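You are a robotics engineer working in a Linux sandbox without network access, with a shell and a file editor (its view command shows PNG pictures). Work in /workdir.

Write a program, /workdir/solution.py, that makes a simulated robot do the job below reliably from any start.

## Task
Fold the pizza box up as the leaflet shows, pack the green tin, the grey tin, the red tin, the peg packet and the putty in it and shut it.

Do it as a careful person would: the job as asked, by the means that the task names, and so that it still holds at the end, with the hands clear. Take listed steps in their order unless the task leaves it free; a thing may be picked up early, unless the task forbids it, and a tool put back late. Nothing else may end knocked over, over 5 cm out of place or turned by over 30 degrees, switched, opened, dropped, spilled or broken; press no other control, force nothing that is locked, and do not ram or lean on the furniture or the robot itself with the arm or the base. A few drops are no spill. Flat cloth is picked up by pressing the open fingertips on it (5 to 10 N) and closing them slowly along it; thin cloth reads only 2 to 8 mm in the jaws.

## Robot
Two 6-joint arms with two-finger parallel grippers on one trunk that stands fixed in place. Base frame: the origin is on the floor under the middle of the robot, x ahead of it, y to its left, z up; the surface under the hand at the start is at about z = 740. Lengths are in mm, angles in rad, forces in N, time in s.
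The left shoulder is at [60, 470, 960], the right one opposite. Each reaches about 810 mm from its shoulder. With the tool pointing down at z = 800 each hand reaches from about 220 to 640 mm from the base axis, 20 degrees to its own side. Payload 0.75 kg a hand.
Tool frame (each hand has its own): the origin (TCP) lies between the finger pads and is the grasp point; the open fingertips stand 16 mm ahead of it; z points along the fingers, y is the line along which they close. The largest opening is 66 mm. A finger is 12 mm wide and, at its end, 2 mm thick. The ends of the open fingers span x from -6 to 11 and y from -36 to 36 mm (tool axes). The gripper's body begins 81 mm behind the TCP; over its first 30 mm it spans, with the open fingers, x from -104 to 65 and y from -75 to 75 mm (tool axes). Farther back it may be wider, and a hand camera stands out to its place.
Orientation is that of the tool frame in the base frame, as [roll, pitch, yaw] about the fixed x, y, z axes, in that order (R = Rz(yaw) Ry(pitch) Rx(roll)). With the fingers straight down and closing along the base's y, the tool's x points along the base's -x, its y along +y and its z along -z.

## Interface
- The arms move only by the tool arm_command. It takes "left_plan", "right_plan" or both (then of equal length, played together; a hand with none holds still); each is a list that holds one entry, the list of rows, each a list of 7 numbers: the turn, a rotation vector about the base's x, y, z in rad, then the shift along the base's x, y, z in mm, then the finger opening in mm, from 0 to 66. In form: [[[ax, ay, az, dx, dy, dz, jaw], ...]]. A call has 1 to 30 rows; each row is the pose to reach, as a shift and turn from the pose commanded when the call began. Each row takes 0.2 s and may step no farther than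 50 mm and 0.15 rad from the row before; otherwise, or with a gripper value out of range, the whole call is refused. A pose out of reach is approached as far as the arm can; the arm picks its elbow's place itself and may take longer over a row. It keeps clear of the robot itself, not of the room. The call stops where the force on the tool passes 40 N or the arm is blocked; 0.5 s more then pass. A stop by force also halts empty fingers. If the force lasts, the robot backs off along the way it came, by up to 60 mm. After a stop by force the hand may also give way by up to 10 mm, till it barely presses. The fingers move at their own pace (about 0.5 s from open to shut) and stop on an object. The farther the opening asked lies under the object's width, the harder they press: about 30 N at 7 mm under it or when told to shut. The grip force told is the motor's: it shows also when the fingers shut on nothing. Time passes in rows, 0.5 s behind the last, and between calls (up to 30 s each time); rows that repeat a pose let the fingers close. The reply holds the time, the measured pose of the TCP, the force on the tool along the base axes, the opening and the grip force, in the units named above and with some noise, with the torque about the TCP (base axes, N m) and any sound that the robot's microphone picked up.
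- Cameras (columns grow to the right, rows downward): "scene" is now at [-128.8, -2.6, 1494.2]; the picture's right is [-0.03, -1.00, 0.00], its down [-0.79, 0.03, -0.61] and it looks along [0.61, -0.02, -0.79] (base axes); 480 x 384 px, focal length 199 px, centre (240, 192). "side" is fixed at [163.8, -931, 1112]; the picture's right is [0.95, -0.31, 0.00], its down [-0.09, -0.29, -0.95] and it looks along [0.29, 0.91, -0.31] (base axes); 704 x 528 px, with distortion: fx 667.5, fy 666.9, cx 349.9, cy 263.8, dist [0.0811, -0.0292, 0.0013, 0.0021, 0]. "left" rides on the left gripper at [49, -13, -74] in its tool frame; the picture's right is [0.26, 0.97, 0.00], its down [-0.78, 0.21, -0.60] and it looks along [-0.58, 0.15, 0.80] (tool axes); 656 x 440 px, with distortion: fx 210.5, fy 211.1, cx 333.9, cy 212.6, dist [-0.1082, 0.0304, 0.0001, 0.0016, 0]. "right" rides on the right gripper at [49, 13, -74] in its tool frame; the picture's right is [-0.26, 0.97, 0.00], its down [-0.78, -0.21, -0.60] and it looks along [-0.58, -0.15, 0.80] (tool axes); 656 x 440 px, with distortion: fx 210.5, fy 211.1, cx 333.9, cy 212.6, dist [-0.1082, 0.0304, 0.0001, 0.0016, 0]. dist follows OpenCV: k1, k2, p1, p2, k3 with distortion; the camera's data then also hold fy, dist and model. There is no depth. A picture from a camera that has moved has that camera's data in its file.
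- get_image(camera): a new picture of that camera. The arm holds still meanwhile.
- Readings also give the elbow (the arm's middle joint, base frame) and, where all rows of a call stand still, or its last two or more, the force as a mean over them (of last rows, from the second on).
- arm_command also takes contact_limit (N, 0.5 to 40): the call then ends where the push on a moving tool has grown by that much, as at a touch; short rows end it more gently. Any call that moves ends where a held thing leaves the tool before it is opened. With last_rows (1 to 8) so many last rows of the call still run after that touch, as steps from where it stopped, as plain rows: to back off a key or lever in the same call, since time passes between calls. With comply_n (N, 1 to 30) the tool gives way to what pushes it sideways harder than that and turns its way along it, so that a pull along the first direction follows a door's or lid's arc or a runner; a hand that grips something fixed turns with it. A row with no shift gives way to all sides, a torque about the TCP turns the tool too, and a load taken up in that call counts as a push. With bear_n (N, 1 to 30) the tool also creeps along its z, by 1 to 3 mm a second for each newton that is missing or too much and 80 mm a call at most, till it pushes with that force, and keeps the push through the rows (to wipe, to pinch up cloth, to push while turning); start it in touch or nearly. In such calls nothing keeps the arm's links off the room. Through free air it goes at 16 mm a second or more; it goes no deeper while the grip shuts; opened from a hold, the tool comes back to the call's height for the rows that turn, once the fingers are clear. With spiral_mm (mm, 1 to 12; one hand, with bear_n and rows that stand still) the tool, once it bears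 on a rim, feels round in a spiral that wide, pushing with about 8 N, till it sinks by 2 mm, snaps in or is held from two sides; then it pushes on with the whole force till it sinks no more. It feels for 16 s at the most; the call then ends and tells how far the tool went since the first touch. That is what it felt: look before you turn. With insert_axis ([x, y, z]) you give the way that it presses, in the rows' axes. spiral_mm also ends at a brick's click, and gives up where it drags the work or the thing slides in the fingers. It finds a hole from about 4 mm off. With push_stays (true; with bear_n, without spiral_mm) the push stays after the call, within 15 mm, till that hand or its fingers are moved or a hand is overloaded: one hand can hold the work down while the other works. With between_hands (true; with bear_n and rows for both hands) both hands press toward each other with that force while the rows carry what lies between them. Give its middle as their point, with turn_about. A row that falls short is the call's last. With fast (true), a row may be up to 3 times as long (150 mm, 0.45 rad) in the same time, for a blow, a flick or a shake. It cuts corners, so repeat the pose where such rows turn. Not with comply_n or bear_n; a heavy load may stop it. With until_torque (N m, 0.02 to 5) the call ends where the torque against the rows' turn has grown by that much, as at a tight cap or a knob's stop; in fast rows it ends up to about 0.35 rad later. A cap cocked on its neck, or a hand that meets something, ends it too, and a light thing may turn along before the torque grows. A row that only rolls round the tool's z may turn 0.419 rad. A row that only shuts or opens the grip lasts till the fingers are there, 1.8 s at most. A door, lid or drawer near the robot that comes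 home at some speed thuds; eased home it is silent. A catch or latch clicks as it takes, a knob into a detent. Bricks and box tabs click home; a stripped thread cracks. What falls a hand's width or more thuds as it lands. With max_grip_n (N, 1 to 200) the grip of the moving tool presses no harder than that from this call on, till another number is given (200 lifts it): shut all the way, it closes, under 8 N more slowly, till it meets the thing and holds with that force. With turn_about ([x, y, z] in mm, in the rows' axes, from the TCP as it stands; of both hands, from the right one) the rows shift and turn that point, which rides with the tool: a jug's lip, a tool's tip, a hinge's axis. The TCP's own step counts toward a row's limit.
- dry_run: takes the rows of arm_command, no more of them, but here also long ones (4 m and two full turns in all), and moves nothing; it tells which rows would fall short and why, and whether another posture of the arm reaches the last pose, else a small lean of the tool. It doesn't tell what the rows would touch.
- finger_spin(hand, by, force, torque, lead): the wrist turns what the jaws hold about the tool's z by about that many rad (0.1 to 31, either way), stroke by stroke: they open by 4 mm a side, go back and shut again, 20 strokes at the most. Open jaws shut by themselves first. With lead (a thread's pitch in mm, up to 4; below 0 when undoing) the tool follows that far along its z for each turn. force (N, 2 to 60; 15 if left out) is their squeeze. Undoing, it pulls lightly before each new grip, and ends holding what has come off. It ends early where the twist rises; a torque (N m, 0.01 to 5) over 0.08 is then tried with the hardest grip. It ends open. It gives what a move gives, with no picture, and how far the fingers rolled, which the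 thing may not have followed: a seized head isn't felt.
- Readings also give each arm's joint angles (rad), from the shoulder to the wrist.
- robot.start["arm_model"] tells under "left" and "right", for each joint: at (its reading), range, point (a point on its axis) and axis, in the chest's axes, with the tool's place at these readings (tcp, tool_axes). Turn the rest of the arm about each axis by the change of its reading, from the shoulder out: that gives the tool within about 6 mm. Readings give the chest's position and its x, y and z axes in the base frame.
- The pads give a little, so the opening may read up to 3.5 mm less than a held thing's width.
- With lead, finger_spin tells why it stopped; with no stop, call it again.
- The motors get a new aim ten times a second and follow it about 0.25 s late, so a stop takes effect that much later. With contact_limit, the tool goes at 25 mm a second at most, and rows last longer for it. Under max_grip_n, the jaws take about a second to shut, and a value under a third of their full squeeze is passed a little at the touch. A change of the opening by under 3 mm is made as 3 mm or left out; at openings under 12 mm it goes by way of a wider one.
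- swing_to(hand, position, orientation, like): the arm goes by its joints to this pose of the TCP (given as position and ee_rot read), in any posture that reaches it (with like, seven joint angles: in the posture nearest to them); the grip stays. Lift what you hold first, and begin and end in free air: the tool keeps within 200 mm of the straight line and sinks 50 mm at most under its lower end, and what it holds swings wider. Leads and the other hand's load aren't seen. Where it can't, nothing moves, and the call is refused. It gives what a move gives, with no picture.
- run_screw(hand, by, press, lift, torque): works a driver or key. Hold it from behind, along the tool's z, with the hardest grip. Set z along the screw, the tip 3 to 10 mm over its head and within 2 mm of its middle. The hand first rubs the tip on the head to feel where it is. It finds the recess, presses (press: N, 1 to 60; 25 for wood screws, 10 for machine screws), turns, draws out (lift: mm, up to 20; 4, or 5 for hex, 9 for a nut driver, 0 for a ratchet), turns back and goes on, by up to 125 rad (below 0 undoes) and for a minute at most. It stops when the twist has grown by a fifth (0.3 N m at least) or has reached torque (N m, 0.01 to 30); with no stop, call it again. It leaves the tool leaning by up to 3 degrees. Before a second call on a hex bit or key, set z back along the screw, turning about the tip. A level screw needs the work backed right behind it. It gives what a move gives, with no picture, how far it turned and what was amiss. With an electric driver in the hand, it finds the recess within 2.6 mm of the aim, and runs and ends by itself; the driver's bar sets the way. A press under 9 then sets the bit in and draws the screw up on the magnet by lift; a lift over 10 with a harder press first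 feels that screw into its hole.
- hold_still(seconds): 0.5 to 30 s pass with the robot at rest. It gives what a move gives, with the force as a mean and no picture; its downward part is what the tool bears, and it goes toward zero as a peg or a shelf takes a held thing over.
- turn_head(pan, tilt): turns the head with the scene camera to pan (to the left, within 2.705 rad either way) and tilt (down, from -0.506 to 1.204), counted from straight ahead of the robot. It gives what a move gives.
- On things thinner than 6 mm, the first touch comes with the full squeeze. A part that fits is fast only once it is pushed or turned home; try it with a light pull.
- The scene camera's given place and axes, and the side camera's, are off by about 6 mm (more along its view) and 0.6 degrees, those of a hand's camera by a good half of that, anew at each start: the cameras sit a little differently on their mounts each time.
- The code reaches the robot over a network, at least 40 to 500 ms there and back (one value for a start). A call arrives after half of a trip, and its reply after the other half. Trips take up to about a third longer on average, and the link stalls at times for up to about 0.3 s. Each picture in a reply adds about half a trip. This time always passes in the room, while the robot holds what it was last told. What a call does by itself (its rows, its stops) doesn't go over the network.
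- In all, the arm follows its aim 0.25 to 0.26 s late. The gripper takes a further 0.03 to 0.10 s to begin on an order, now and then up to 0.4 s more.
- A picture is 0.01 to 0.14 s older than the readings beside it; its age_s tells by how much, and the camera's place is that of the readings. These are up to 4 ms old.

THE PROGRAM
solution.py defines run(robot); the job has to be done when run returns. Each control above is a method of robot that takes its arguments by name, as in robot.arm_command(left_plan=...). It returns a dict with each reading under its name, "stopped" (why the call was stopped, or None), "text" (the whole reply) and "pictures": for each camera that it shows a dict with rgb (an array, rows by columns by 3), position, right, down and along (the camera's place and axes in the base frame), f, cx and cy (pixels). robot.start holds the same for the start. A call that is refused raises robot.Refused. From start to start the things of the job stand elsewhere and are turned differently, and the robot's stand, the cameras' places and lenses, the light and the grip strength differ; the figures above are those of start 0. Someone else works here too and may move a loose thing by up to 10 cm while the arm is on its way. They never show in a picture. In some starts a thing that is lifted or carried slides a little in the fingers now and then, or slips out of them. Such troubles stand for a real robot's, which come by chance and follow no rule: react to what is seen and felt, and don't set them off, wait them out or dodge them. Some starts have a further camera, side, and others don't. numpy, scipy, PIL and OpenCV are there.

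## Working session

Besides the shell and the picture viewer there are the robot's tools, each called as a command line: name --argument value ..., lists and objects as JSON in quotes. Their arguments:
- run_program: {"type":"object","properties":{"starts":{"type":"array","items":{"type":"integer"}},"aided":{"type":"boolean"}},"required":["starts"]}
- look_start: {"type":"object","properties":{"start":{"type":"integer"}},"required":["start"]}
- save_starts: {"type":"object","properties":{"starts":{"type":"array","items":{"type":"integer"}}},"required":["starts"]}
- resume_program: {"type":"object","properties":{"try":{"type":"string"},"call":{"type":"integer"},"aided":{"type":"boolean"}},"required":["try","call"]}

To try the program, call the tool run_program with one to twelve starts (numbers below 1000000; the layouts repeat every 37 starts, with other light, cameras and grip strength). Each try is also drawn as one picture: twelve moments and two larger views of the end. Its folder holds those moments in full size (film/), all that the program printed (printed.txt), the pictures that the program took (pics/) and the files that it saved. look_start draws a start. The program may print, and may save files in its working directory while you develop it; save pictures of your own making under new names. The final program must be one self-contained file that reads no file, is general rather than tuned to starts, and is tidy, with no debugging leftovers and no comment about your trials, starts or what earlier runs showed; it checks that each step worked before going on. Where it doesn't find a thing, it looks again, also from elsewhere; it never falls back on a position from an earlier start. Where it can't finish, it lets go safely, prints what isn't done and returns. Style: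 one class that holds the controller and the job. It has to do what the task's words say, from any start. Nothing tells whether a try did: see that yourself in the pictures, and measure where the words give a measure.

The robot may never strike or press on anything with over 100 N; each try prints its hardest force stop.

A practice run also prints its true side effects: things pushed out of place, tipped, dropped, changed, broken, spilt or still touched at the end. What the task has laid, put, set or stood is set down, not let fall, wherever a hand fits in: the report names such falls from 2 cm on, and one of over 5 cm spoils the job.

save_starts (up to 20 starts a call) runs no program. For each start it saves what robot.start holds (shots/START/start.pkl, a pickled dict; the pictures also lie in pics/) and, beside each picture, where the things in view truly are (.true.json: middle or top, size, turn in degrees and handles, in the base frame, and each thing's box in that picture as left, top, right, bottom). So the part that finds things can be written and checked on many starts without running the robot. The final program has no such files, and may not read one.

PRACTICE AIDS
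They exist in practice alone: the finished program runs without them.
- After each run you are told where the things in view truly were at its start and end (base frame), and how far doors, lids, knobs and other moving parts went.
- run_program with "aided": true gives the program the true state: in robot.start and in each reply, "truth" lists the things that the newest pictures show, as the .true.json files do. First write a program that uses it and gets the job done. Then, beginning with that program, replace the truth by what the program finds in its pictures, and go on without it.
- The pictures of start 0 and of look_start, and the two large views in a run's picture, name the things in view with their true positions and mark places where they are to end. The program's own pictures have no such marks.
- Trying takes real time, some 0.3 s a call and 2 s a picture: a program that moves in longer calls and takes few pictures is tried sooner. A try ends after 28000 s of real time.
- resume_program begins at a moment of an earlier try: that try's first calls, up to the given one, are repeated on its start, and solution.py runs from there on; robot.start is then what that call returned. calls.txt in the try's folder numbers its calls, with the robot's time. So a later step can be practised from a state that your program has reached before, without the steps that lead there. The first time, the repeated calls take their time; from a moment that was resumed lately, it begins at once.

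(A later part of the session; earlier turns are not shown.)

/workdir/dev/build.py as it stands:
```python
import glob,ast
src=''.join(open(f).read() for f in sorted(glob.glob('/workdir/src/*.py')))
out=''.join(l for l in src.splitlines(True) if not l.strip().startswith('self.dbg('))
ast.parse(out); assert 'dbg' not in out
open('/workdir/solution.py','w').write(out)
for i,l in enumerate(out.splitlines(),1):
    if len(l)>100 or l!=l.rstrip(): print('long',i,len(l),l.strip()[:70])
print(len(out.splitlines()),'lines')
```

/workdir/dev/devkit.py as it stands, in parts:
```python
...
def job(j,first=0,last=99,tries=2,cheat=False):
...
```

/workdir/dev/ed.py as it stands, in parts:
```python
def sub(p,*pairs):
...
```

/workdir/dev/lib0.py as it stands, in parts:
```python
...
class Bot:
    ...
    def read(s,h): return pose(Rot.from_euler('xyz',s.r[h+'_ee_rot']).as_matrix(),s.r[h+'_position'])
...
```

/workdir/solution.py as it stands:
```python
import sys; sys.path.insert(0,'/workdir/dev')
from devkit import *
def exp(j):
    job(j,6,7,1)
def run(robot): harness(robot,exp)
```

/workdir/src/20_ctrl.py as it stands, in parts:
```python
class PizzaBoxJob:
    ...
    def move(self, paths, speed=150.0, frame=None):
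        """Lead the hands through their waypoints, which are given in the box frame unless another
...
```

```bash
cd /workdir && ./o 074 | head -60; ./o 075 | head -60; cat dev/stub.py; cat dev/resume.txt
```

```text
== /workdir/runs/074_start82
== STEP 6 the front wall
[159] loaded L [  4.6 185.5   3.6] e[-0.4 -0.3  1.3] g42 f[-2 10 -2] | NFE=89 box=385 -17 741 y2 t0 front=1
[160] 4 L [  5.  185.3   7.5] e[ 0.  -0.3 -2.9] g42 f[ 0  9 -5] | box=385 -18 741 y2 t0 front=2.1 top=1
[161] 22 L [ -0.2 161.1  47. ] e[ -5.2 -15.8   3.7] g40 f[ 0 -1 -4] | front=0 top=-0
[163] under L [  4.8 186.2   2.5] e[-0.2 -0.6  0.2] g41 f[ 0  6 -3] |
[164] 90 L [  3.1  79.3 112.6] e[-1.9 -3.   1.9] g40 f[-4  5  0] | top=1.0
[165] rest L [  5.6 189.8  69.8] e[ 0.6 -0.8  0.1] g40 f[ 4 -3 -2] | inner=1.2
[167] pinch inner wall L [  7.8 165.5  57. ] e[2.8 0.3 0.9] g0 f[-4  2  2] |
Trouble with the front wall: the inner wall isn't between the fingers
FAILED 6 the front wall
[171] end | box=386 -17 741 y2 t0
real 49
== /workdir/runs/075_start76
== STEP 6 the front wall
[116] loaded L [  5.2 186.5   3.4] e[0.2 0.7 1.1] g40 f[-1 10 -2] | NFE=89 NS=87
[117] 4 L [  5.3 186.2   9.3] e[ 0.3  0.6 -1. ] g40 f[ 1  8 -5] | front=2.5 inner=0.7 top=1.0
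[118] 22 L [ -0.7 163.1  46.7] e[ -5.7 -13.8   3.4] g39 f[ 0  0 -3] | front=0.8 inner=-0 top=-0
[120] under L [  4.6 186.6   3.4] e[-0.4 -0.2  1.1] g40 f[ 0  7 -1] | front=0.9
[121] 90 L [  5.5  82.  111. ] e[ 0.5 -0.2  0.3] g39 f[-5  6  1] | front=82 inner=7 top=8
[122] rest L [  4.7 190.6  69.9] e[-0.3 -0.   0.2] g39 f[ 4 -3 -3] | front=39 inner=1.4 top=1.4
[124] pinch inner wall L [  5.9 164.7  55.3] e[ 0.9 -0.5 -0.8] g2 f[-2  3  2] | front=36 inner=4.0 top=3.4
[125] creased L [  6.7 125.7  77.5] e[ 1.7 -1.1  4.4] g2 f[-4  6  5] | front=53 inner=33 top=15
[126] up L [ 6.6 94.2 88.2] e[ 1.6  3.9 -0.4] g2 f[-6 11  0] | front=85 inner=14 top=3.4
[127] over 15 L [ 5.8 70.3 88.5] e[0.8 0.6 1.5] g30 f[ 6 -6 -1] | FFE=90 NFE=90 front=91 inner=17 top=4.5
[128] over 35 L [ 6.4 60.2 85. ] e[1.4 0.8 1.7] g31 f[ 5 -4  1] | inner=28 top=13
[129] over 60 L [ 6.2 50.4 75.9] e[1.2 0.5 1.9] g30 f[ 5 -4  2] | FFE=91 inner=32 top=34
[130] over 85 L [ 6.6 46.6 65.6] e[1.6 0.6 3.9] g30 f[ 4 -5  3] | FFE=92 NFE=92 top=55
[131] open L [ 5.2 86.6 61.7] e[ 0.2 -3.1  0.8] g64 f[ 6 -7  0] | FFE=89 NFE=89 front=87 inner=27 top=67
[133] pliers L [ 1.8 82.8 14.3] e[-3.2 -3.2 -1.7] g39 f[ 2 -3  4] | FFE=90 FS=90 NFE=90 NS=90 front=89 inner=52 top=97
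[134] squeezed L [ 2.8 92.4 13.1] e[-2.2  6.4 -2.9] g9 f[-3  4 12] | FS=88 NS=88 box=383 -17 741 y1 t0 front=90 inner=110 top=70
[135] squeezed L [ 2.9 92.6 13. ] e[-2.1  0.6 -1. ] g9 f[-8 10  7] | front=91 inner=107 top=73
[136] squeezed L [ 3.2 93.9 12.5] e[-1.8  1.9 -1.5] g12 f[-10  13   7] | FS=89 NS=89 inner=103 top=77
[143] fit 0.93 [390.6 -18.9  -0.1] err [ 0.3 -2.  -0. ] FFE=98(90) NFE=95(90) front=92(90)
CHECKPOINT 6 call 144 t 380.3 real 167
== STEP 7 locking the front wall
[146] squeezed L [ 4.5 92.  15.8] e[-0.5  2.  -2.2] g8 f[-4  4  2] | box=384 -20 742 y0 t0 front=90 inner=101 top=80
  ** call 147 heard click, click
[147] squeezed L [ 5.9 91.1 15.5] e[ 0.9 -0.9  1.5] g9 f[-6  8  7] | box=385 -21 741 y0 t0 front=91 inner=100 top=81
[147] squeezed L [ 5.9 91.1 15.5] e[ 0.9 -0.9  1.5] g9 f[-6  8  7] |
[152] pressed L [ 0.2 91.7 55.8] e[ 0.2 -0.5  0.8] g66 f[ 3 -3 31] | box=385 -21 742 y0 t0 front=90 inner=90 top=89
CHECKPOINT 7 call 154 t 411.6 real 195
FINISHED
real 195
import sys
open('/workdir/solution.py','w').write("import sys; sys.path.insert(0,'/workdir/dev')\nfrom devkit import *\ndef exp(j):\n"+''.join('    '+l for l in sys.stdin)+"def run(robot): harness(robot,exp)\n")
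/workdir/runs/072_start76/ck_5.pkl
```

```bash
cd /workdir && sed -n '/def lift_front/,/def crease_front/p' runs/072_start75/built.py; cat o s
```

```text
    def lift_front(self):
        """Pry the front up by its edge, get a fingertip under it and crease its foot."""
        arc, steep = self.on_front, partial(self.on_front, lean=8)
        meet = [steep(119, 0, 0, -1), steep(110, 0, 3, -1.5), steep(110, 0, 6, -1.5)]
        self.move({"left": meet}, 20)
        self.move({"left": [steep(109, 7, 8, 1.2, 0), steep(108, 16, 8, 2, 0), steep(116, 15),
                            steep(122, 10), steep(119, 0, sink=-4)]}, 50)
        self.move({"left": meet}, 20)
        self.dbg("under", "left")
        self.move({"left": [arc(*way) for way in (
            (109, 3, 5, 0.5, 0, 25), (108, 9, 5, 1, 0, 35), (107, 20, 5, 2.5, 1, 35),
            (106, 33, 4, 3.5, 1, 33), (106, 45, 3, 2.5, 1, 30), (106, 60, 2, 2, 1, 28),
            (104, 75, 1, 2, 1, 26), (103, 88, 0, 2, 1, 26))]}, 50)
        self.dbg("90", "left")
        self.move({"left": [arc(107, 70), arc(110, 50), arc(112, 32), arc(125, 28)]}, 70)
        self.dbg("rest", "left")

    def crease_front(self):
#!/bin/bash
n=${1:-$(ls /workdir/runs | tail -1 | cut -d_ -f1)}
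for d in /workdir/runs/${n}*; do echo "== $d"; cat $d/out.txt; done
#!/bin/bash
/workdir/o $1 | grep -E "^==.*runs|Trouble|FAILED|FINISHED|Error|^real|CHEAT|!!" | cut -c1-150
```

```bash
cd /workdir && ./py <<'E'
from ed import sub
sub('40',(('''        self.move({"left": [steep(109, 0, 9, -1)]})
        self.dbg("loaded", "left")
        self.move({"left": [steep(109, 4, 9, 1.2, 0)]}, 5)
        self.dbg("4", "left")
        self.move({"left": [steep(108, 12, 8, 2, 0), steep(108, 22, 8, 2, 0)]}, 30)
        self.dbg("22", "left")
        self.move({"left": [steep(108, 16, 3), steep(116, 15), steep(122, 10),
                            steep(119, 0, sink=-4)]}, 50)
'''),'''        self.move({"left": [steep(109, 7, 8, 1.2, 0), steep(108, 16, 8, 2, 0), steep(116, 15),
                            steep(122, 10), steep(119, 0, sink=-4)]}, 50)
'''))
E
sed -n '/def lift_front/,/def crease_front/p' src/40_job.py
echo /workdir/runs/072_start85/ck_12.pkl > dev/resume.txt
python3 dev/stub.py <<'E'
job(j,13,19,6)
E
cat solution.py
```

```text
    def lift_front(self):
        """Pry the front up by its edge, get a fingertip under it and crease its foot."""
        arc, steep = self.on_front, partial(self.on_front, lean=8)
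        meet = [steep(119, 0, 0, -1), steep(110, 0, 3, -1.5), steep(110, 0, 6, -1.5)]
        self.move({"left": meet}, 20)
        self.move({"left": [steep(109, 7, 8, 1.2, 0), steep(108, 16, 8, 2, 0), steep(116, 15),
                            steep(122, 10), steep(119, 0, sink=-4)]}, 50)
        self.move({"left": meet}, 20)
        self.dbg("under", "left")
        self.move({"left": [arc(*way) for way in (
            (109, 3, 5, 0.5, 0, 25), (108, 9, 5, 1, 0, 35), (107, 20, 5, 2.5, 1, 35),
            (106, 33, 4, 3.5, 1, 33), (106, 45, 3, 2.5, 1, 30), (106, 60, 2, 2, 1, 28),
            (104, 75, 1, 2, 1, 26), (103, 88, 0, 2, 1, 26))]}, 50)
        self.dbg("90", "left")
        self.move({"left": [arc(107, 70), arc(110, 50), arc(112, 32), arc(125, 28)]}, 70)
        self.dbg("rest", "left")

    def crease_front(self):
import sys; sys.path.insert(0,'/workdir/dev')
from devkit import *
def exp(j):
    job(j,13,19,6)
def run(robot): harness(robot,exp)
```

resume_program --try "072_start85" --call 287 --aided true

```text
start 85: the program ran to its end; ended at 1018 s after 115 calls; force stops 0; side effects: none; picture: runs/076_start85/film.png
truly, at the start (base frame, mm): pizza box middle [328.0, 127.0, 741.0], turned 165.0 degrees; green tin middle [499.0, 35.0, 752.0], turned 11.0 degrees; pizza box inside top [327.0, 126.0, 743.0], turned 165.0 degrees; grey tin middle [699.0, 255.0, 752.0], turned -141.0 degrees; red tin middle [552.0, 81.0, 752.0], turned -176.0 degrees; peg packet middle [603.0, 234.0, 749.0], turned 98.0 degrees; putty middle [473.0, -82.0, 750.0], turned 82.0 degrees; pizza box left back ear middle [410.0, -22.0, 741.0], turned to 0.0 degrees (shut 90.0, open 0.0); pizza box left lid wing middle [368.0, -137.0, 741.0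], turned to 0.0 degrees (shut 90.0, open 0.0); pizza box back wall middle [296.0, 8.0, 741.0], turned to -0.0 degrees (shut 90.0, open 0.0); pizza box lid middle [265.0, -106.0, 741.0], turned to 0.0 degrees (shut 90.0, open 0.0); pizza box front wall middle [360.0, 246.0, 741.0], turned to -0.0 degrees (shut 90.0, open 0.0); pizza box wall top middle [368.0, 275.0, 741.0], turned to -0.0 degrees (shut 90.0, open 0.0); pizza box inner wall middle [376.0, 303.0, 741.0], turned to -0.0 degrees (shut 90.0, open 0.0); pizza box left side middle [442.0, 96.0, 741.0], turned to 0.0 degrees (shut 90.0, open 0.0); pizza box right lid wing middle [160.0, -81.0, 741.0], turned to 0.0 degrees (shut 90.0, open 0.0)
truly, at the end (base frame, mm): pizza box middle [346.0, -4.0, 741.0], turned -179.0 degrees; green tin middle [343.0, 39.0, 755.0], turned 12.0 degrees; pizza box inside top [346.0, -5.0, 743.0], turned -179.0 degrees; grey tin middle [401.0, 26.0, 755.0], turned -110.0 degrees; red tin middle [291.0, 13.0, 755.0], turned 94.0 degrees; peg packet middle [382.0, -47.0, 752.0], turned 90.0 degrees; putty middle [310.0, -54.0, 753.0], turned -88.0 degrees; pizza box wall top middle [345.0, 90.0, 794.0], turned to 92.6 degrees (shut 90.0, open 0.0); pizza box left front ear middle [407.0, 91.0, 768.0], turned to 89.6 degrees (shut 90.0, open 0.0); pizza box lid flap middle [345.0, 81.0, 773.0], turned to 87.5 degrees (shut 90.0, open 0.0); pizza box front wall middle [345.0, 93.0, 768.0], turned to 89.5 degrees (shut 90.0, open 0.0); pizza box inner wall middle [345.0, 86.0, 768.0], turned to 86.6 degrees (shut 90.0, open 0.0); pizza box right front ear middle [282.0, 89.0, 768.0], turned to 89.6 degrees (shut 90.0, open 0.0); pizza box lid middle [346.0, -11.0, 795.0],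 turned to 92.2 degrees (shut 90.0, open 0.0); pizza box left lid wing middle [433.0, -6.0, 774.0], turned to 89.7 degrees (shut 90.0, open 0.0); pizza box left side middle [438.0, -2.0, 768.0], turned to 89.6 degrees (shut 90.0, open 0.0)
truly, parts that move: pizza box left back ear turns from 90 (shut) to 0 (open) degrees: 0 at the start, -26.8 to 150.4 on the way, 89.5 at the end; pizza box left lid wing turns from 90 (shut) to 0 (open) degrees: 0 at the start, 0 to 152.6 on the way, 89.7 at the end; pizza box back wall turns from 90 (shut) to 0 (open) degrees: -0 at the start, -0.8 to 90.6 on the way, 87.6 at the end; pizza box lid turns from 90 (shut) to 0 (open) degrees: 0 at the start, -3.6 to 92.6 on the way, 92.2 at the end; pizza box front wall turns from 90 (shut) to 0 (open) degrees: -0 at the start, -0 to 90.5 on the way, 89.5 at the end; pizza box wall top turns from 90 (shut) to 0 (open) degrees: -0 at the start, -0 to 96.8 on the way, 92.6 at the end; pizza box inner wall turns from 90 (shut) to 0 (open) degrees: -0 at the start, -0 to 110.9 on the way, 86.6 at the end; pizza box left side turns from 90 (shut) to 0 (open) degrees: 0 at the start, 0 to 145.9 on the way, 89.6 at the end
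```

```bash
cd /workdir && ./s 076; python3 dev/build.py; wc solution.py; python3 -c "import ast;ast.parse(open('solution.py').read())"; grep -n "dbg\|truth\|open(" solution.py; cp solution.py tmp/solution_v2.py
```

```text
== /workdir/runs/076_start85
  !! call 379 stopped: stopped in row 8 (left hand): the held thing left the tool; the commanded pose is now the measured one
FINISHED
real 379
1708 lines
 1708 10747 88234 solution.py
```

run_program --starts '[74,78,79,81,83,88,90,91,92,112,113,122]'

```text
start 74: the program ran to its end; ended at 990 s after 368 calls; force stops 1, the hardest at 40 N; side effects: none; picture: runs/077_start74/film.png
truly, at the start (base frame, mm): pizza box middle [353.0, -59.0, 741.0], turned -172.0 degrees; green tin middle [560.0, 147.0, 752.0], turned 104.0 degrees; pizza box inside top [353.0, -61.0, 743.0], turned -172.0 degrees; grey tin middle [652.0, 121.0, 752.0], turned -80.0 degrees; red tin middle [567.0, -24.0, 752.0], turned -116.0 degrees; peg packet middle [599.0, -389.0, 749.0], turned 126.0 degrees; putty middle [553.0, -154.0, 750.0], turned -105.0 degrees; pizza box inner wall middle [329.0, 122.0, 741.0], turned to -0.0 degrees (shut 90.0, open 0.0); pizza box wall top middle [333.0, 92.0, 741.0], turned to -0.0 degrees (shut 90.0, open 0.0); pizza box front wall middle [336.0, 63.0, 741.0], turned to -0.0 degrees (shut 90.0, open 0.0); pizza box left front ear middle [454.0, 78.0, 741.0], turned to -0.0 degrees (shut 90.0, open 0.0); pizza box right front ear middle [220.0, 47.0, 741.0], turned to -0.0 degrees (shut 90.0, open 0.0); small gun middle [395.0, 296.0, 747.0], turned -90.0 degrees; pizza box back wall middle [369.0, -182.0, 741.0], turned to -0.0 degrees (shut 90.0, open 0.0);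 small gun middle [445.0, 296.0, 747.0], turned -90.0 degrees; pizza box right back ear middle [252.0, -196.0, 741.0], turned to 0.0 degrees (shut 90.0, open 0.0)
truly, at the end (base frame, mm): pizza box middle [349.0, -10.0, 741.0], turned -179.0 degrees; green tin middle [348.0, 32.0, 755.0], turned -165.0 degrees; pizza box inside top [349.0, -12.0, 743.0], turned -179.0 degrees; grey tin middle [400.0, 7.0, 755.0], turned -50.0 degrees; red tin middle [291.0, 9.0, 755.0], turned -145.0 degrees; peg packet middle [384.0, -53.0, 752.0], turned 90.0 degrees; putty middle [314.0, -51.0, 753.0], turned 91.0 degrees; pizza box wall top middle [348.0, 83.0, 795.0], turned to 88.5 degrees (shut 90.0, open 0.0); pizza box left front ear middle [410.0, 84.0, 768.0], turned to 89.6 degrees (shut 90.0, open 0.0); pizza box front wall middle [348.0, 87.0, 768.0], turned to 89.5 degrees (shut 90.0, open 0.0); pizza box lid flap middle [348.0, 75.0, 771.0], turned to 86.9 degrees (shut 90.0, open 0.0); pizza box inner wall middle [348.0, 79.0, 769.0], turned to 90.7 degrees (shut 90.0, open 0.0); pizza box right front ear middle [285.0, 82.0, 768.0], turned to 89.6 degrees (shut 90.0, open 0.0); pizza box lid middle [349.0, -17.0, 794.0], turned to 92.9 degrees (shut 90.0, open 0.0); pizza box left lid wing middle [436.0, -13.0, 773.0], turned to 88.9 degrees (shut 90.0, open 0.0); pizza box left side middle [440.0, -9.0, 768.0], turned to 89.7 degrees (shut 90.0, open 0.0)
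truly, parts that move: pizza box inner wall turns from 90 (shut) to 0 (open) degrees: -0 at the start, -0 to 111.4 on the way, 90.7 at the end; pizza box wall top turns from 90 (shut) to 0 (open) degrees: -0 at the start, -0 to 96.8 on the way, 88.5 at the end; pizza box front wall turns from 90 (shut) to 0 (open) degrees: -0 at the start, -0 to 90.5 on the way, 89.5 at the end; pizza box left front ear turns from 90 (shut) to 0 (open) degrees: -0 at the start, -25.6 to 149.9 on the way, 89.6 at the end; pizza box right front ear turns from 90 (shut) to 0 (open) degrees: -0 at the start, -28.2 to 149.7 on the way, 89.6 at the end; pizza box back wall turns from 90 (shut) to 0 (open) degrees: -0 at the start, -1.1 to 90.5 on the way, 87.6 at the end; pizza box right back ear turns from 90 (shut) to 0 (open) degrees: 0 at the start, -28.2 to 149.6 on the way, 89.5 at the end; pizza box left side turns from 90 (shut) to 0 (open) degrees: 0 at the start, 0 to 145.5 on the way, 89.7 at the end
Trouble with the near side: stopped in row 2 (left hand): the force on the tool passed its limit at 40 N (the readings are from after the stop); the commanded pose is now the measured one
The box is folded, packed and shut.

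start 78: the program ran to its end; ended at 931 s after 361 calls; force stops 0; side effects: none; picture: runs/077_start78/film.png
truly, at the start (base frame, mm): pizza box middle [295.0, 18.0, 741.0], turned 172.0 degrees; green tin middle [514.0, 68.0, 752.0], turned 66.0 degrees; pizza box inside top [295.0, 16.0, 743.0], turned 172.0 degrees; grey tin middle [646.0, 242.0, 752.0], turned 155.0 degrees; red tin middle [486.0, 257.0, 752.0], turned -126.0 degrees; peg packet middle [548.0, 182.0, 749.0], turned -147.0 degrees; putty middle [513.0, -231.0, 750.0], turned -104.0 degrees; small gun middle [445.0, 396.0, 747.0], turned -90.0 degrees; small gun middle [395.0, 396.0, 747.0], turned -90.0 degrees; anchor locker middle [507.0, 370.0, 747.0], turned -90.0 degrees; radome middle [507.0, 425.0, 751.0], turned -90.0 degrees; small gun middle [345.0, 396.0, 747.0], turned -90.0 degrees; pizza box back wall middle [278.0, -104.0, 741.0], turned to -0.0 degrees (shut 90.0, open 0.0); red flag middle [507.0, 480.0, 762.0], turned -90.0 degrees; pizza box right back ear middle [161.0, -87.0, 741.0], turned to 0.0 degrees (shut 90.0, open 0.0); pizza box left back ear middle [395.0, -120.0, 741.0], turned to 0.0 degrees (shut 90.0, open 0.0)
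truly, at the end (base frame, mm): pizza box middle [340.0, -7.0, 741.0], turned 180.0 degrees; green tin middle [339.0, 39.0, 755.0], turned -173.0 degrees; pizza box inside top [340.0, -9.0, 743.0], turned 180.0 degrees; grey tin middle [393.0, 11.0, 755.0], turned 155.0 degrees; red tin middle [285.0, 14.0, 755.0], turned -157.0 degrees; peg packet middle [302.0, -46.0, 752.0], turned 150.0 degrees; putty middle [374.0, -47.0, 753.0], turned -60.0 degrees; pizza box wall top middle [340.0, 87.0, 795.0], turned to 86.7 degrees (shut 90.0, open 0.0); pizza box left front ear middle [402.0, 86.0, 768.0], turned to 89.6 degrees (shut 90.0, open 0.0); pizza box front wall middle [340.0, 90.0, 768.0], turned to 89.5 degrees (shut 90.0, open 0.0); pizza box inner wall middle [340.0, 83.0, 769.0], turned to 92.5 degrees (shut 90.0, open 0.0); pizza box lid flap middle [340.0, 78.0, 770.0], turned to 86.6 degrees (shut 90.0, open 0.0); pizza box right front ear middle [278.0, 87.0, 768.0], turned to 89.6 degrees (shut 90.0, open 0.0); pizza box lid middle [340.0, -14.0, 793.0], turned to 93.2 degrees (shut 90.0, open 0.0); pizza box left lid wing middle [427.0, -11.0, 772.0], turned to 88.8 degrees (shut 90.0, open 0.0); pizza box left side middle [431.0, -7.0, 768.0], turned to 89.6 degrees (shut 90.0, open 0.0)
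truly, parts that move: pizza box back wall turns from 90 (shut) to 0 (open) degrees: -0 at the start, -0.7 to 90.5 on the way, 87.6 at the end; pizza box right back ear turns from 90 (shut) to 0 (open) degrees: 0 at the start, -24.2 to 149 on the way, 89.5 at the end; pizza box left back ear turns from 90 (shut) to 0 (open) degrees: 0 at the start, -24.2 to 149.9 on the way, 89.5 at the end; pizza box inner wall turns from 90 (shut) to 0 (open) degrees: -0 at the start, -0 to 110.7 on the way, 92.5 at the end; pizza box front wall turns from 90 (shut) to 0 (open) degrees: -0 at the start, -0 to 90.6 on the way, 89.5 at the end; pizza box lid turns from 90 (shut) to 0 (open) degrees: 0 at the start, -7.8 to 93.2 on the way, 93.2 at the end; pizza box wall top turns from 90 (shut) to 0 (open) degrees: -0 at the start, -0 to 97 on the way, 86.7 at the end; pizza box left lid wing turns from 90 (shut) to 0 (open) degrees: 0 at the start, 0 to 152.4 on the way, 88.8 at the end
The box is folded, packed and shut.

start 79: the program ran to its end; ended at 1042 s after 420 calls; force stops 0; side effects: none; picture: runs/077_start79/film.png
truly, at the start (base frame, mm): pizza box middle [297.0, -53.0, 741.0], turned 179.0 degrees; green tin middle [491.0, 86.0, 752.0], turned 91.0 degrees; pizza box inside top [297.0, -55.0, 743.0], turned 179.0 degrees; grey tin middle [627.0, 190.0, 752.0], turned -134.0 degrees; red tin middle [566.0, -123.0, 752.0], turned 94.0 degrees; peg packet middle [510.0, 6.0, 749.0], turned -11.0 degrees; putty middle [506.0, -205.0, 750.0], turned 70.0 degrees; pizza box back wall middle [294.0, -176.0, 741.0], turned to -0.0 degrees (shut 90.0, open 0.0); pizza box left back ear middle [412.0, -179.0, 741.0], turned to 0.0 degrees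 (shut 90.0, open 0.0); pizza box left lid wing middle [398.0, -301.0, 741.0], turned to 0.0 degrees (shut 90.0, open 0.0); pizza box lid middle [291.0, -294.0, 741.0], turned to 0.0 degrees (shut 90.0, open 0.0); pizza box left side middle [415.0, -56.0, 741.0], turned to 0.0 degrees (shut 90.0, open 0.0); pizza box right back ear middle [176.0, -173.0, 741.0], turned to 0.0 degrees (shut 90.0, open 0.0); pizza box right lid wing middle [183.0, -295.0, 741.0], turned to 0.0 degrees (shut 90.0, open 0.0); pizza box wall top middle [301.0, 100.0, 741.0], turned to -0.0 degrees (shut 90.0, open 0.0); pizza box front wall middle [300.0, 70.0, 741.0], turned to -0.0 degrees (shut 90.0, open 0.0)
truly, at the end (base frame, mm): pizza box middle [345.0, -9.0, 741.0], turned -179.0 degrees; green tin middle [342.0, 33.0, 755.0], turned -179.0 degrees; pizza box inside top [345.0, -10.0, 743.0], turned -179.0 degrees; grey tin middle [399.0, 10.0, 755.0], turned -134.0 degrees; red tin middle [287.0, 6.0, 755.0], turned -84.0 degrees; peg packet middle [382.0, -51.0, 752.0], turned -89.0 degrees; putty middle [310.0, -55.0, 753.0], turned -89.0 degrees; pizza box wall top middle [343.0, 85.0, 795.0], turned to 86.9 degrees (shut 90.0, open 0.0); pizza box left front ear middle [406.0, 86.0, 768.0], turned to 89.6 degrees (shut 90.0, open 0.0); pizza box lid flap middle [343.0, 76.0, 772.0], turned to 87.3 degrees (shut 90.0, open 0.0); pizza box front wall middle [343.0, 88.0, 768.0], turned to 89.5 degrees (shut 90.0, open 0.0); pizza box inner wall middle [343.0, 81.0, 769.0], turned to 92.3 degrees (shut 90.0, open 0.0); pizza box right front ear middle [281.0, 84.0, 768.0], turned to 89.6 degrees (shut 90.0, open 0.0); pizza box lid middle [345.0, -16.0, 794.0], turned to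 92.4 degrees (shut 90.0, open 0.0); pizza box left lid wing middle [432.0, -11.0, 774.0], turned to 88.9 degrees (shut 90.0, open 0.0); pizza box left side middle [436.0, -7.0, 768.0], turned to 89.6 degrees (shut 90.0, open 0.0)
truly, parts that move: pizza box back wall turns from 90 (shut) to 0 (open) degrees: -0 at the start, -0.9 to 90.5 on the way, 87.6 at the end; pizza box left back ear turns from 90 (shut) to 0 (open) degrees: 0 at the start, -19.9 to 149.4 on the way, 89.5 at the end; pizza box left lid wing turns from 90 (shut) to 0 (open) degrees: 0 at the start, 0 to 152.9 on the way, 88.9 at the end; pizza box lid turns from 90 (shut) to 0 (open) degrees: 0 at the start, -4 to 92.6 on the way, 92.4 at the end; pizza box left side turns from 90 (shut) to 0 (open) degrees: 0 at the start, 0 to 143.5 on the way, 89.6 at the end; pizza box right back ear turns from 90 (shut) to 0 (open) degrees: 0 at the start, -25.2 to 149.1 on the way, 89.5 at the end; pizza box right lid wing turns from 90 (shut) to 0 (open) degrees: 0 at the start, 0 to 149.6 on the way, 89.1 at the end; pizza box wall top turns from 90 (shut) to 0 (open) degrees: -0 at the start, -0 to 97 on the way, 86.9 at the end
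Trouble with finding the blank: the pictures of the blank disagree
Trouble with the back wall: the flap isn't between the fingers
The box is folded, packed and shut.

start 81: the program ran to its end; ended at 1039 s after 382 calls; force stops 0; side effects: none; picture: runs/077_start81/film.png
truly, at the start (base frame, mm): pizza box middle [335.0, -114.0, 741.0], turned -164.0 degrees; green tin middle [472.0, 126.0, 752.0], turned 83.0 degrees; pizza box inside top [335.0, -115.0, 743.0], turned -164.0 degrees; grey tin middle [440.0, 195.0, 752.0], turned -41.0 degrees; red tin middle [584.0, 170.0, 752.0], turned -30.0 degrees; peg packet middle [549.0, 28.0, 749.0], turned 167.0 degrees; putty middle [557.0, -185.0, 750.0], turned 41.0 degrees; pizza box inner wall middle [285.0, 62.0, 741.0], turned to -0.0 degrees (shut 90.0, open 0.0); pizza box wall top middle [293.0, 34.0, 741.0], turned to -0.0 degrees (shut 90.0, open 0.0); pizza box front wall middle [301.0, 5.0, 741.0], turned to -0.0 degrees (shut 90.0, open 0.0); pizza box left front ear middle [415.0, 36.0, 741.0], turned to -0.0 degrees (shut 90.0, open 0.0); pizza box right side middle [221.0, -146.0, 741.0], turned to 0.0 degrees (shut 90.0, open 0.0); pizza box right front ear middle [188.0, -28.0, 741.0], turned to -0.0 degrees (shut 90.0, open 0.0); small gun middle [345.0, 346.0, 747.0], turned -90.0 degrees; small gun middle [395.0, 346.0, 747.0], turned -90.0 degrees; pizza box right back ear middle [254.0, -264.0, 741.0], turned to 0.0 degrees (shut 90.0, open 0.0)
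truly, at the end (base frame, mm): pizza box middle [341.0, -10.0, 741.0], turned -180.0 degrees; green tin middle [395.0, 21.0, 755.0], turned 85.0 degrees; pizza box inside top [341.0, -11.0, 743.0], turned -180.0 degrees; grey tin middle [340.0, 33.0, 755.0], turned 169.0 degrees; red tin middle [287.0, 10.0, 755.0], turned 152.0 degrees; peg packet middle [376.0, -50.0, 752.0], turned 119.0 degrees; putty middle [303.0, -48.0, 753.0], turned -30.0 degrees; pizza box wall top middle [341.0, 84.0, 795.0], turned to 87.9 degrees (shut 90.0, open 0.0); pizza box left front ear middle [403.0, 84.0, 768.0], turned to 89.6 degrees (shut 90.0, open 0.0); pizza box front wall middle [341.0, 87.0, 768.0], turned to 89.5 degrees (shut 90.0, open 0.0); pizza box lid flap middle [341.0, 76.0, 770.0], turned to 86.8 degrees (shut 90.0, open 0.0); pizza box inner wall middle [341.0, 80.0, 769.0], turned to 91.4 degrees (shut 90.0, open 0.0); pizza box right front ear middle [278.0, 83.0, 768.0], turned to 89.6 degrees (shut 90.0, open 0.0); pizza box lid middle [341.0, -17.0, 793.0], turned to 93.0 degrees (shut 90.0, open 0.0); pizza box left lid wing middle [429.0, -13.0, 772.0], turned to 89.5 degrees (shut 90.0, open 0.0); pizza box left side middle [433.0, -9.0, 768.0], turned to 89.9 degrees (shut 90.0, open 0.0)
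truly, parts that move: pizza box inner wall turns from 90 (shut) to 0 (open) degrees: -0 at the start, -0.2 to 111.1 on the way, 91.4 at the end; pizza box wall top turns from 90 (shut) to 0 (open) degrees: -0 at the start, -0.1 to 97.2 on the way, 87.9 at the end; pizza box front wall turns from 90 (shut) to 0 (open) degrees: -0 at the start, -0 to 90.6 on the way, 89.5 at the end; pizza box left front ear turns from 90 (shut) to 0 (open) degrees: -0 at the start, -24.9 to 149.9 on the way, 89.6 at the end; pizza box right side turns from 90 (shut) to 0 (open) degrees: 0 at the start, 0 to 144.9 on the way, 89.5 at the end; pizza box right front ear turns from 90 (shut) to 0 (open) degrees: -0 at the start, -24 to 149.9 on the way, 89.6 at the end; pizza box right back ear turns from 90 (shut) to 0 (open) degrees: 0 at the start, -23.9 to 150.1 on the way, 89.5 at the end; pizza box lid turns from 90 (shut) to 0 (open) degrees: 0 at the start, -3.3 to 93 on the way, 93 at the end
Trouble with the near side: the fingertip slid off the near side
The box is folded, packed and shut.

start 83: the program ran to its end; ended at 910 s after 360 calls; force stops 0; side effects: none; picture: runs/077_start83/film.png
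truly, at the start (base frame, mm): pizza box middle [310.0, 101.0, 741.0], turned -175.0 degrees; green tin middle [512.0, 182.0, 752.0], turned 125.0 degrees; pizza box inside top [310.0, 100.0, 743.0], turned -175.0 degrees; grey tin middle [507.0, -121.0, 752.0], turned -156.0 degrees; red tin middle [677.0, 233.0, 752.0], turned 61.0 degrees; peg packet middle [526.0, -18.0, 749.0], turned -45.0 degrees; putty middle [495.0, -277.0, 750.0], turned 32.0 degrees; pizza box left side middle [428.0, 111.0, 741.0], turned to 0.0 degrees (shut 90.0, open 0.0); pizza box left front ear middle [417.0, 233.0, 741.0], turned to -0.0 degrees (shut 90.0, open 0.0); pizza box front wall middle [300.0, 224.0, 741.0], turned to -0.0 degrees (shut 90.0, open 0.0); pizza box lid middle [329.0, -139.0, 741.0], turned to 0.0 degrees (shut 90.0, open 0.0); pizza box wall top middle [297.0, 254.0, 741.0], turned to -0.0 degrees (shut 90.0, open 0.0); pizza box inner wall middle [295.0, 283.0, 741.0], turned to 0.0 degrees (shut 90.0, open 0.0); pizza box right lid wing middle [222.0, -152.0, 741.0], turned to 0.0 degrees (shut 90.0, open 0.0); pizza box lid flap middle [339.0, -252.0, 741.0], turned to 0.0 degrees (shut 90.0, open 0.0); pizza box left back ear middle [437.0, -11.0, 741.0], turned to 0.0 degrees (shut 90.0, open 0.0)
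truly, at the end (base frame, mm): pizza box middle [348.0, -11.0, 741.0], turned -179.0 degrees; green tin middle [349.0, 20.0, 755.0], turned 126.0 degrees; pizza box inside top [348.0, -12.0, 743.0], turned -179.0 degrees; grey tin middle [399.0, 10.0, 755.0], turned -155.0 degrees; red tin middle [296.0, 6.0, 755.0], turned -89.0 degrees; peg packet middle [383.0, -51.0, 752.0], turned -90.0 degrees; putty middle [313.0, -52.0, 753.0], turned -89.0 degrees; pizza box wall top middle [347.0, 83.0, 795.0], turned to 88.0 degrees (shut 90.0, open 0.0); pizza box left front ear middle [410.0, 83.0, 768.0], turned to 89.6 degrees (shut 90.0, open 0.0); pizza box lid flap middle [348.0, 74.0, 772.0], turned to 87.3 degrees (shut 90.0, open 0.0); pizza box front wall middle [347.0, 86.0, 768.0], turned to 89.5 degrees (shut 90.0, open 0.0); pizza box inner wall middle [347.0, 79.0, 769.0], turned to 91.2 degrees (shut 90.0, open 0.0); pizza box right front ear middle [285.0, 82.0, 768.0], turned to 89.6 degrees (shut 90.0, open 0.0); pizza box lid middle [348.0, -18.0, 794.0], turned to 92.4 degrees (shut 90.0, open 0.0); pizza box left lid wing middle [436.0, -14.0, 774.0], turned to 89.4 degrees (shut 90.0, open 0.0); pizza box left side middle [440.0, -10.0, 768.0], turned to 89.6 degrees (shut 90.0, open 0.0)
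truly, parts that move: pizza box left side turns from 90 (shut) to 0 (open) degrees: 0 at the start, 0 to 144.7 on the way, 89.6 at the end; pizza box left front ear turns from 90 (shut) to 0 (open) degrees: -0 at the start, -23.4 to 149.9 on the way, 89.6 at the end; pizza box front wall turns from 90 (shut) to 0 (open) degrees: -0 at the start, -0 to 90.6 on the way, 89.5 at the end; pizza box lid turns from 90 (shut) to 0 (open) degrees: 0 at the start, -5.8 to 92.4 on the way, 92.4 at the end; pizza box wall top turns from 90 (shut) to 0 (open) degrees: -0 at the start, -0 to 97.1 on the way, 88 at the end; pizza box inner wall turns from 90 (shut) to 0 (open) degrees: 0 at the start, -0.4 to 110.9 on the way, 91.2 at the end; pizza box right lid wing turns from 90 (shut) to 0 (open) degrees: 0 at the start, 0 to 151.8 on the way, 89.9 at the end; pizza box lid flap turns from 90 (shut) to 0 (open) degrees: 0 at the start, -21.7 to 121.3 on the way, 87.3 at the end
The box is folded, packed and shut.

start 88: the program ran to its end; ended at 1013 s after 406 calls; force stops 0; side effects: none; picture: runs/077_start88/film.png
truly, at the start (base frame, mm): pizza box middle [378.0, 170.0, 741.0], turned 163.0 degrees; green tin middle [574.0, 115.0, 752.0], turned 24.0 degrees; pizza box inside top [378.0, 169.0, 743.0], turned 163.0 degrees; grey tin middle [693.0, 249.0, 752.0], turned 9.0 degrees; red tin middle [511.0, -119.0, 752.0], turned 59.0 degrees; peg packet middle [537.0, -22.0, 749.0], turned 119.0 degrees; putty middle [579.0, -140.0, 750.0], turned -73.0 degrees; pizza box front wall middle [415.0, 288.0, 741.0], turned to -0.0 degrees (shut 90.0, open 0.0); pizza box right side middle [266.0, 206.0, 741.0], turned to 0.0 degrees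 (shut 90.0, open 0.0); pizza box wall top middle [424.0, 317.0, 741.0], turned to 0.0 degrees (shut 90.0, open 0.0); pizza box right front ear middle [302.0, 323.0, 741.0], turned to -0.0 degrees (shut 90.0, open 0.0); pizza box left side middle [491.0, 135.0, 741.0], turned to 0.0 degrees (shut 90.0, open 0.0); pizza box inner wall middle [433.0, 345.0, 741.0], turned to 0.0 degrees (shut 90.0, open 0.0); pizza box back wall middle [341.0, 53.0, 741.0], turned to -0.0 degrees (shut 90.0, open 0.0); pizza box left front ear middle [528.0, 252.0, 741.0], turned to -0.0 degrees (shut 90.0, open 0.0); pizza box right back ear middle [229.0, 89.0, 741.0], turned to 0.0 degrees (shut 90.0, open 0.0)
truly, at the end (base frame, mm): pizza box middle [343.0, -11.0, 741.0], turned -179.0 degrees; green tin middle [339.0, 30.0, 755.0], turned 114.0 degrees; pizza box inside top [343.0, -13.0, 743.0], turned -179.0 degrees; grey tin middle [395.0, 7.0, 755.0], turned 9.0 degrees; red tin middle [285.0, 9.0, 755.0], turned 30.0 degrees; peg packet middle [379.0, -51.0, 752.0], turned 90.0 degrees; putty middle [306.0, -52.0, 753.0], turned 90.0 degrees; pizza box wall top middle [341.0, 82.0, 795.0], turned to 87.4 degrees (shut 90.0, open 0.0); pizza box left front ear middle [403.0, 83.0, 768.0], turned to 89.6 degrees (shut 90.0, open 0.0); pizza box front wall middle [341.0, 86.0, 768.0], turned to 89.5 degrees (shut 90.0, open 0.0); pizza box lid flap middle [341.0, 74.0, 771.0], turned to 87.0 degrees (shut 90.0, open 0.0); pizza box inner wall middle [341.0, 79.0, 769.0], turned to 91.8 degrees (shut 90.0, open 0.0); pizza box right front ear middle [279.0, 81.0, 768.0], turned to 89.6 degrees (shut 90.0, open 0.0); pizza box lid middle [343.0, -18.0, 794.0], turned to 92.8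 degrees (shut 90.0, open 0.0); pizza box left lid wing middle [430.0, -14.0, 773.0], turned to 88.8 degrees (shut 90.0, open 0.0); pizza box left side middle [434.0, -10.0, 768.0], turned to 89.9 degrees (shut 90.0, open 0.0)
truly, parts that move: pizza box front wall turns from 90 (shut) to 0 (open) degrees: -0 at the start, -0 to 90.5 on the way, 89.5 at the end; pizza box right side turns from 90 (shut) to 0 (open) degrees: 0 at the start, 0 to 143.9 on the way, 90 at the end; pizza box wall top turns from 90 (shut) to 0 (open) degrees: 0 at the start, 0 to 96.9 on the way, 87.4 at the end; pizza box right front ear turns from 90 (shut) to 0 (open) degrees: -0 at the start, -21.2 to 149.8 on the way, 89.6 at the end; pizza box left side turns from 90 (shut) to 0 (open) degrees: 0 at the start, 0 to 146.9 on the way, 89.9 at the end; pizza box inner wall turns from 90 (shut) to 0 (open) degrees: 0 at the start, 0 to 110.7 on the way, 91.8 at the end; pizza box back wall turns from 90 (shut) to 0 (open) degrees: -0 at the start, -0.9 to 90.5 on the way, 87.6 at the end; pizza box left front ear turns from 90 (shut) to 0 (open) degrees: -0 at the start, -27.9 to 149.2 on the way, 89.6 at the end
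Trouble with the near side: the fingertip slid off the near side
The box is folded, packed and shut.

start 90: the program ran to its end; ended at 957 s after 396 calls; force stops 0; side effects: none; picture: runs/077_start90/film.png
truly, at the start (base frame, mm): pizza box middle [343.0, -145.0, 741.0], turned -174.0 degrees; green tin middle [596.0, 126.0, 752.0], turned -126.0 degrees; pizza box inside top [343.0, -146.0, 743.0], turned -174.0 degrees; grey tin middle [570.0, -59.0, 752.0], turned -84.0 degrees; red tin middle [450.0, 110.0, 752.0], turned -9.0 degrees; peg packet middle [562.0, -138.0, 749.0], turned -131.0 degrees; putty middle [554.0, 9.0, 750.0], turned -139.0 degrees; pizza box right side middle [225.0, -156.0, 741.0], turned to 0.0 degrees (shut 90.0, open 0.0); pizza box front wall middle [331.0, -22.0, 741.0], turned to -0.0 degrees (shut 90.0, open 0.0); pizza box inner wall middle [325.0, 37.0, 741.0], turned to -0.0 degrees (shut 90.0, open 0.0); pizza box left side middle [461.0, -133.0, 741.0], turned to 0.0 degrees (shut 90.0, open 0.0); pizza box back wall middle [355.0, -267.0, 741.0], turned to -0.0 degrees (shut 90.0, open 0.0); pizza box wall top middle [328.0, 8.0, 741.0], turned to -0.0 degrees (shut 90.0, open 0.0); pizza box right front ear middle [213.0, -34.0, 741.0], turned to -0.0 degrees (shut 90.0, open 0.0); pizza box right back ear middle [238.0, -278.0, 741.0], turned to 0.0 degrees (shut 90.0, open 0.0); pizza box left front ear middle [448.0, -11.0, 741.0], turned to -0.0 degrees (shut 90.0, open 0.0)
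truly, at the end (base frame, mm): pizza box middle [343.0, -6.0, 741.0], turned -180.0 degrees; green tin middle [342.0, 36.0, 755.0], turned -36.0 degrees; pizza box inside top [343.0, -7.0, 743.0], turned -180.0 degrees; grey tin middle [286.0, 14.0, 755.0], turned -84.0 degrees; red tin middle [395.0, 13.0, 755.0], turned -3.0 degrees; peg packet middle [377.0, -50.0, 752.0], turned -90.0 degrees; putty middle [305.0, -49.0, 753.0], turned 30.0 degrees; pizza box wall top middle [342.0, 88.0, 794.0], turned to 93.6 degrees (shut 90.0, open 0.0); pizza box left front ear middle [404.0, 88.0, 768.0], turned to 89.6 degrees (shut 90.0, open 0.0); pizza box front wall middle [342.0, 91.0, 768.0], turned to 89.5 degrees (shut 90.0, open 0.0); pizza box lid flap middle [342.0, 80.0, 771.0], turned to 87.0 degrees (shut 90.0, open 0.0); pizza box inner wall middle [342.0, 84.0, 768.0], turned to 85.6 degrees (shut 90.0, open 0.0); pizza box right front ear middle [280.0, 87.0, 768.0], turned to 89.6 degrees (shut 90.0, open 0.0); pizza box lid middle [343.0, -13.0, 794.0], turned to 92.7 degrees (shut 90.0, open 0.0); pizza box left lid wing middle [430.0, -9.0, 773.0], turned to 88.8 degrees (shut 90.0, open 0.0); pizza box left side middle [434.0, -5.0, 768.0], turned to 89.8 degrees (shut 90.0, open 0.0)
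truly, parts that move: pizza box right side turns from 90 (shut) to 0 (open) degrees: 0 at the start, 0 to 146.6 on the way, 90 at the end; pizza box front wall turns from 90 (shut) to 0 (open) degrees: -0 at the start, -0 to 90.5 on the way, 89.5 at the end; pizza box inner wall turns from 90 (shut) to 0 (open) degrees: -0 at the start, -0 to 110.7 on the way, 85.6 at the end; pizza box left side turns from 90 (shut) to 0 (open) degrees: 0 at the start, 0 to 145.9 on the way, 89.8 at the end; pizza box back wall turns from 90 (shut) to 0 (open) degrees: -0 at the start, -0.5 to 90.5 on the way, 87.6 at the end; pizza box wall top turns from 90 (shut) to 0 (open) degrees: -0 at the start, -0 to 97 on the way, 93.6 at the end; pizza box right front ear turns from 90 (shut) to 0 (open) degrees: -0 at the start, -27.9 to 149.9 on the way, 89.6 at the end; pizza box right back ear turns from 90 (shut) to 0 (open) degrees: 0 at the start, -27.9 to 149.4 on the way, 89.5 at the end
The box is folded, packed and shut.

start 91: the program ran to its end; ended at 942 s after 337 calls; force stops 0; side effects: none; picture: runs/077_start91/film.png
truly, at the start (base frame, mm): pizza box middle [358.0, -39.0, 741.0], turned -179.0 degrees; green tin middle [574.0, 63.0, 752.0], turned 6.0 degrees; pizza box inside top [358.0, -41.0, 743.0], turned -179.0 degrees; grey tin middle [562.0, -160.0, 752.0], turned 89.0 degrees; red tin middle [600.0, 165.0, 752.0], turned 110.0 degrees; peg packet middle [591.0, -55.0, 749.0], turned -96.0 degrees; putty middle [576.0, -321.0, 750.0], turned 152.0 degrees; pizza box wall top middle [354.0, 114.0, 741.0], turned to -0.0 degrees (shut 90.0, open 0.0); pizza box front wall middle [355.0, 84.0, 741.0], turned to -0.0 degrees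 (shut 90.0, open 0.0); pizza box inner wall middle [353.0, 143.0, 741.0], turned to -0.0 degrees (shut 90.0, open 0.0); pizza box back wall middle [361.0, -163.0, 741.0], turned to -0.0 degrees (shut 90.0, open 0.0); pizza box right front ear middle [237.0, 80.0, 741.0], turned to -0.0 degrees (shut 90.0, open 0.0); pizza box right back ear middle [243.0, -165.0, 741.0], turned to 0.0 degrees (shut 90.0, open 0.0); pizza box left front ear middle [473.0, 86.0, 741.0], turned to -0.0 degrees (shut 90.0, open 0.0); pizza box lid middle [363.0, -281.0, 741.0], turned to 0.0 degrees (shut 90.0, open 0.0); pizza box right side middle [240.0, -42.0, 741.0], turned to 0.0 degrees (shut 90.0, open 0.0)
truly, at the end (base frame, mm): pizza box middle [347.0, -11.0, 741.0], turned -179.0 degrees; green tin middle [400.0, 15.0, 755.0], turned 64.0 degrees; pizza box inside top [347.0, -13.0, 743.0], turned -179.0 degrees; grey tin middle [291.0, 7.0, 755.0], turned 175.0 degrees; red tin middle [344.0, 32.0, 755.0], turned -159.0 degrees; peg packet middle [384.0, -51.0, 752.0], turned -88.0 degrees; putty middle [310.0, -53.0, 753.0], turned -149.0 degrees; pizza box wall top middle [346.0, 82.0, 795.0], turned to 87.3 degrees (shut 90.0, open 0.0); pizza box left front ear middle [408.0, 83.0, 768.0], turned to 89.6 degrees (shut 90.0, open 0.0); pizza box front wall middle [345.0, 85.0, 768.0], turned to 89.5 degrees (shut 90.0, open 0.0); pizza box inner wall middle [346.0, 78.0, 769.0], turned to 91.9 degrees (shut 90.0, open 0.0); pizza box lid flap middle [346.0, 74.0, 768.0], turned to 86.2 degrees (shut 90.0, open 0.0); pizza box right front ear middle [283.0, 81.0, 768.0], turned to 89.6 degrees (shut 90.0, open 0.0); pizza box lid middle [347.0, -18.0, 792.0], turned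 to 93.6 degrees (shut 90.0, open 0.0); pizza box left lid wing middle [435.0, -14.0, 771.0], turned to 88.9 degrees (shut 90.0, open 0.0); pizza box left side middle [439.0, -10.0, 768.0], turned to 89.6 degrees (shut 90.0, open 0.0)
truly, parts that move: pizza box wall top turns from 90 (shut) to 0 (open) degrees: -0 at the start, -0 to 96.9 on the way, 87.3 at the end; pizza box front wall turns from 90 (shut) to 0 (open) degrees: -0 at the start, -0 to 90.5 on the way, 89.5 at the end; pizza box inner wall turns from 90 (shut) to 0 (open) degrees: -0 at the start, -0 to 110.7 on the way, 91.9 at the end; pizza box back wall turns from 90 (shut) to 0 (open) degrees: -0 at the start, -1 to 90.5 on the way, 87.7 at the end; pizza box right front ear turns from 90 (shut) to 0 (open) degrees: -0 at the start, -21.9 to 149.8 on the way, 89.6 at the end; pizza box right back ear turns from 90 (shut) to 0 (open) degrees: 0 at the start, -21.9 to 149.3 on the way, 89.5 at the end; pizza box left front ear turns from 90 (shut) to 0 (open) degrees: -0 at the start, -27.9 to 149.7 on the way, 89.6 at the end; pizza box lid turns from 90 (shut) to 0 (open) degrees: 0 at the start, -3.4 to 93.6 on the way, 93.6 at the end
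The box is folded, packed and shut.

start 92: the program ran to its end; ended at 944 s after 356 calls; force stops 0; side effects: none; picture: runs/077_start92/film.png
truly, at the start (base frame, mm): pizza box middle [298.0, 91.0, 741.0], turned -159.0 degrees; green tin middle [562.0, 50.0, 752.0], turned 53.0 degrees; pizza box inside top [299.0, 89.0, 743.0], turned -159.0 degrees; grey tin middle [532.0, 220.0, 752.0], turned 174.0 degrees; red tin middle [496.0, 105.0, 752.0], turned -44.0 degrees; peg packet middle [554.0, -25.0, 749.0], turned -9.0 degrees; putty middle [571.0, -157.0, 750.0], turned 65.0 degrees; pizza box left front ear middle [366.0, 247.0, 741.0], turned to -0.0 degrees (shut 90.0, open 0.0); anchor locker middle [507.0, 420.0, 747.0], turned -90.0 degrees; small gun middle [445.0, 446.0, 747.0], turned -90.0 degrees; small gun middle [395.0, 446.0, 747.0], turned -90.0 degrees; radome middle [507.0, 475.0, 751.0], turned -90.0 degrees; small gun middle [345.0, 446.0, 747.0], turned -90.0 degrees; pizza box left side middle [409.0, 133.0, 741.0], turned to 0.0 degrees (shut 90.0, open 0.0); pizza box lid middle [383.0, -135.0, 741.0], turned to 0.0 degrees (shut 90.0, open 0.0); pizza box right lid wing middle [283.0, -176.0, 741.0], turned to 0.0 degrees (shut 90.0, open 0.0)
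truly, at the end (base frame, mm): pizza box middle [345.0, -9.0, 741.0], turned -179.0 degrees; green tin middle [346.0, 36.0, 755.0], turned 144.0 degrees; pizza box inside top [345.0, -10.0, 743.0], turned -179.0 degrees; grey tin middle [291.0, 10.0, 755.0], turned -155.0 degrees; red tin middle [398.0, 10.0, 755.0], turned -74.0 degrees; peg packet middle [380.0, -49.0, 752.0], turned -90.0 degrees; putty middle [311.0, -48.0, 753.0], turned -179.0 degrees; pizza box wall top middle [344.0, 85.0, 795.0], turned to 88.7 degrees (shut 90.0, open 0.0); pizza box left front ear middle [406.0, 85.0, 768.0], turned to 89.6 degrees (shut 90.0, open 0.0); pizza box front wall middle [344.0, 88.0, 768.0], turned to 89.5 degrees (shut 90.0, open 0.0); pizza box inner wall middle [344.0, 81.0, 769.0], turned to 90.5 degrees (shut 90.0, open 0.0); pizza box lid flap middle [344.0, 77.0, 766.0], turned to 87.6 degrees (shut 90.0, open 0.0); pizza box lid middle [345.0, -14.0, 791.0], turned to 92.5 degrees (shut 90.0, open 0.0); pizza box left lid wing middle [432.0, -10.0, 770.0], turned to 88.6 degrees (shut 90.0, open 0.0); pizza box left side middle [436.0, -8.0, 768.0], turned to 89.6 degrees (shut 90.0, open 0.0); pizza box right lid wing middle [257.0, -12.0, 770.0], turned to 88.1 degrees (shut 90.0, open 0.0)
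truly, parts that move: pizza box left front ear turns from 90 (shut) to 0 (open) degrees: -0 at the start, -23.5 to 149 on the way, 89.6 at the end; pizza box left side turns from 90 (shut) to 0 (open) degrees: 0 at the start, 0 to 144.7 on the way, 89.6 at the end; pizza box lid turns from 90 (shut) to 0 (open) degrees: 0 at the start, -6.6 to 92.8 on the way, 92.5 at the end; pizza box right lid wing turns from 90 (shut) to 0 (open) degrees: 0 at the start, 0 to 146.4 on the way, 88.1 at the end; pizza box front wall turns from 90 (shut) to 0 (open) degrees: -0 at the start, -0 to 90.6 on the way, 89.5 at the end; pizza box wall top turns from 90 (shut) to 0 (open) degrees: -0 at the start, -0 to 97.2 on the way, 88.7 at the end; pizza box inner wall turns from 90 (shut) to 0 (open) degrees: -0 at the start, -0 to 108.8 on the way, 90.5 at the end; pizza box back wall turns from 90 (shut) to 0 (open) degrees: -0 at the start, -0.7 to 90.5 on the way, 89.6 at the end
The box is folded, packed and shut.

start 112: the program ran to its end; ended at 991 s after 367 calls; force stops 0; side effects: none; picture: runs/077_start112/film.png
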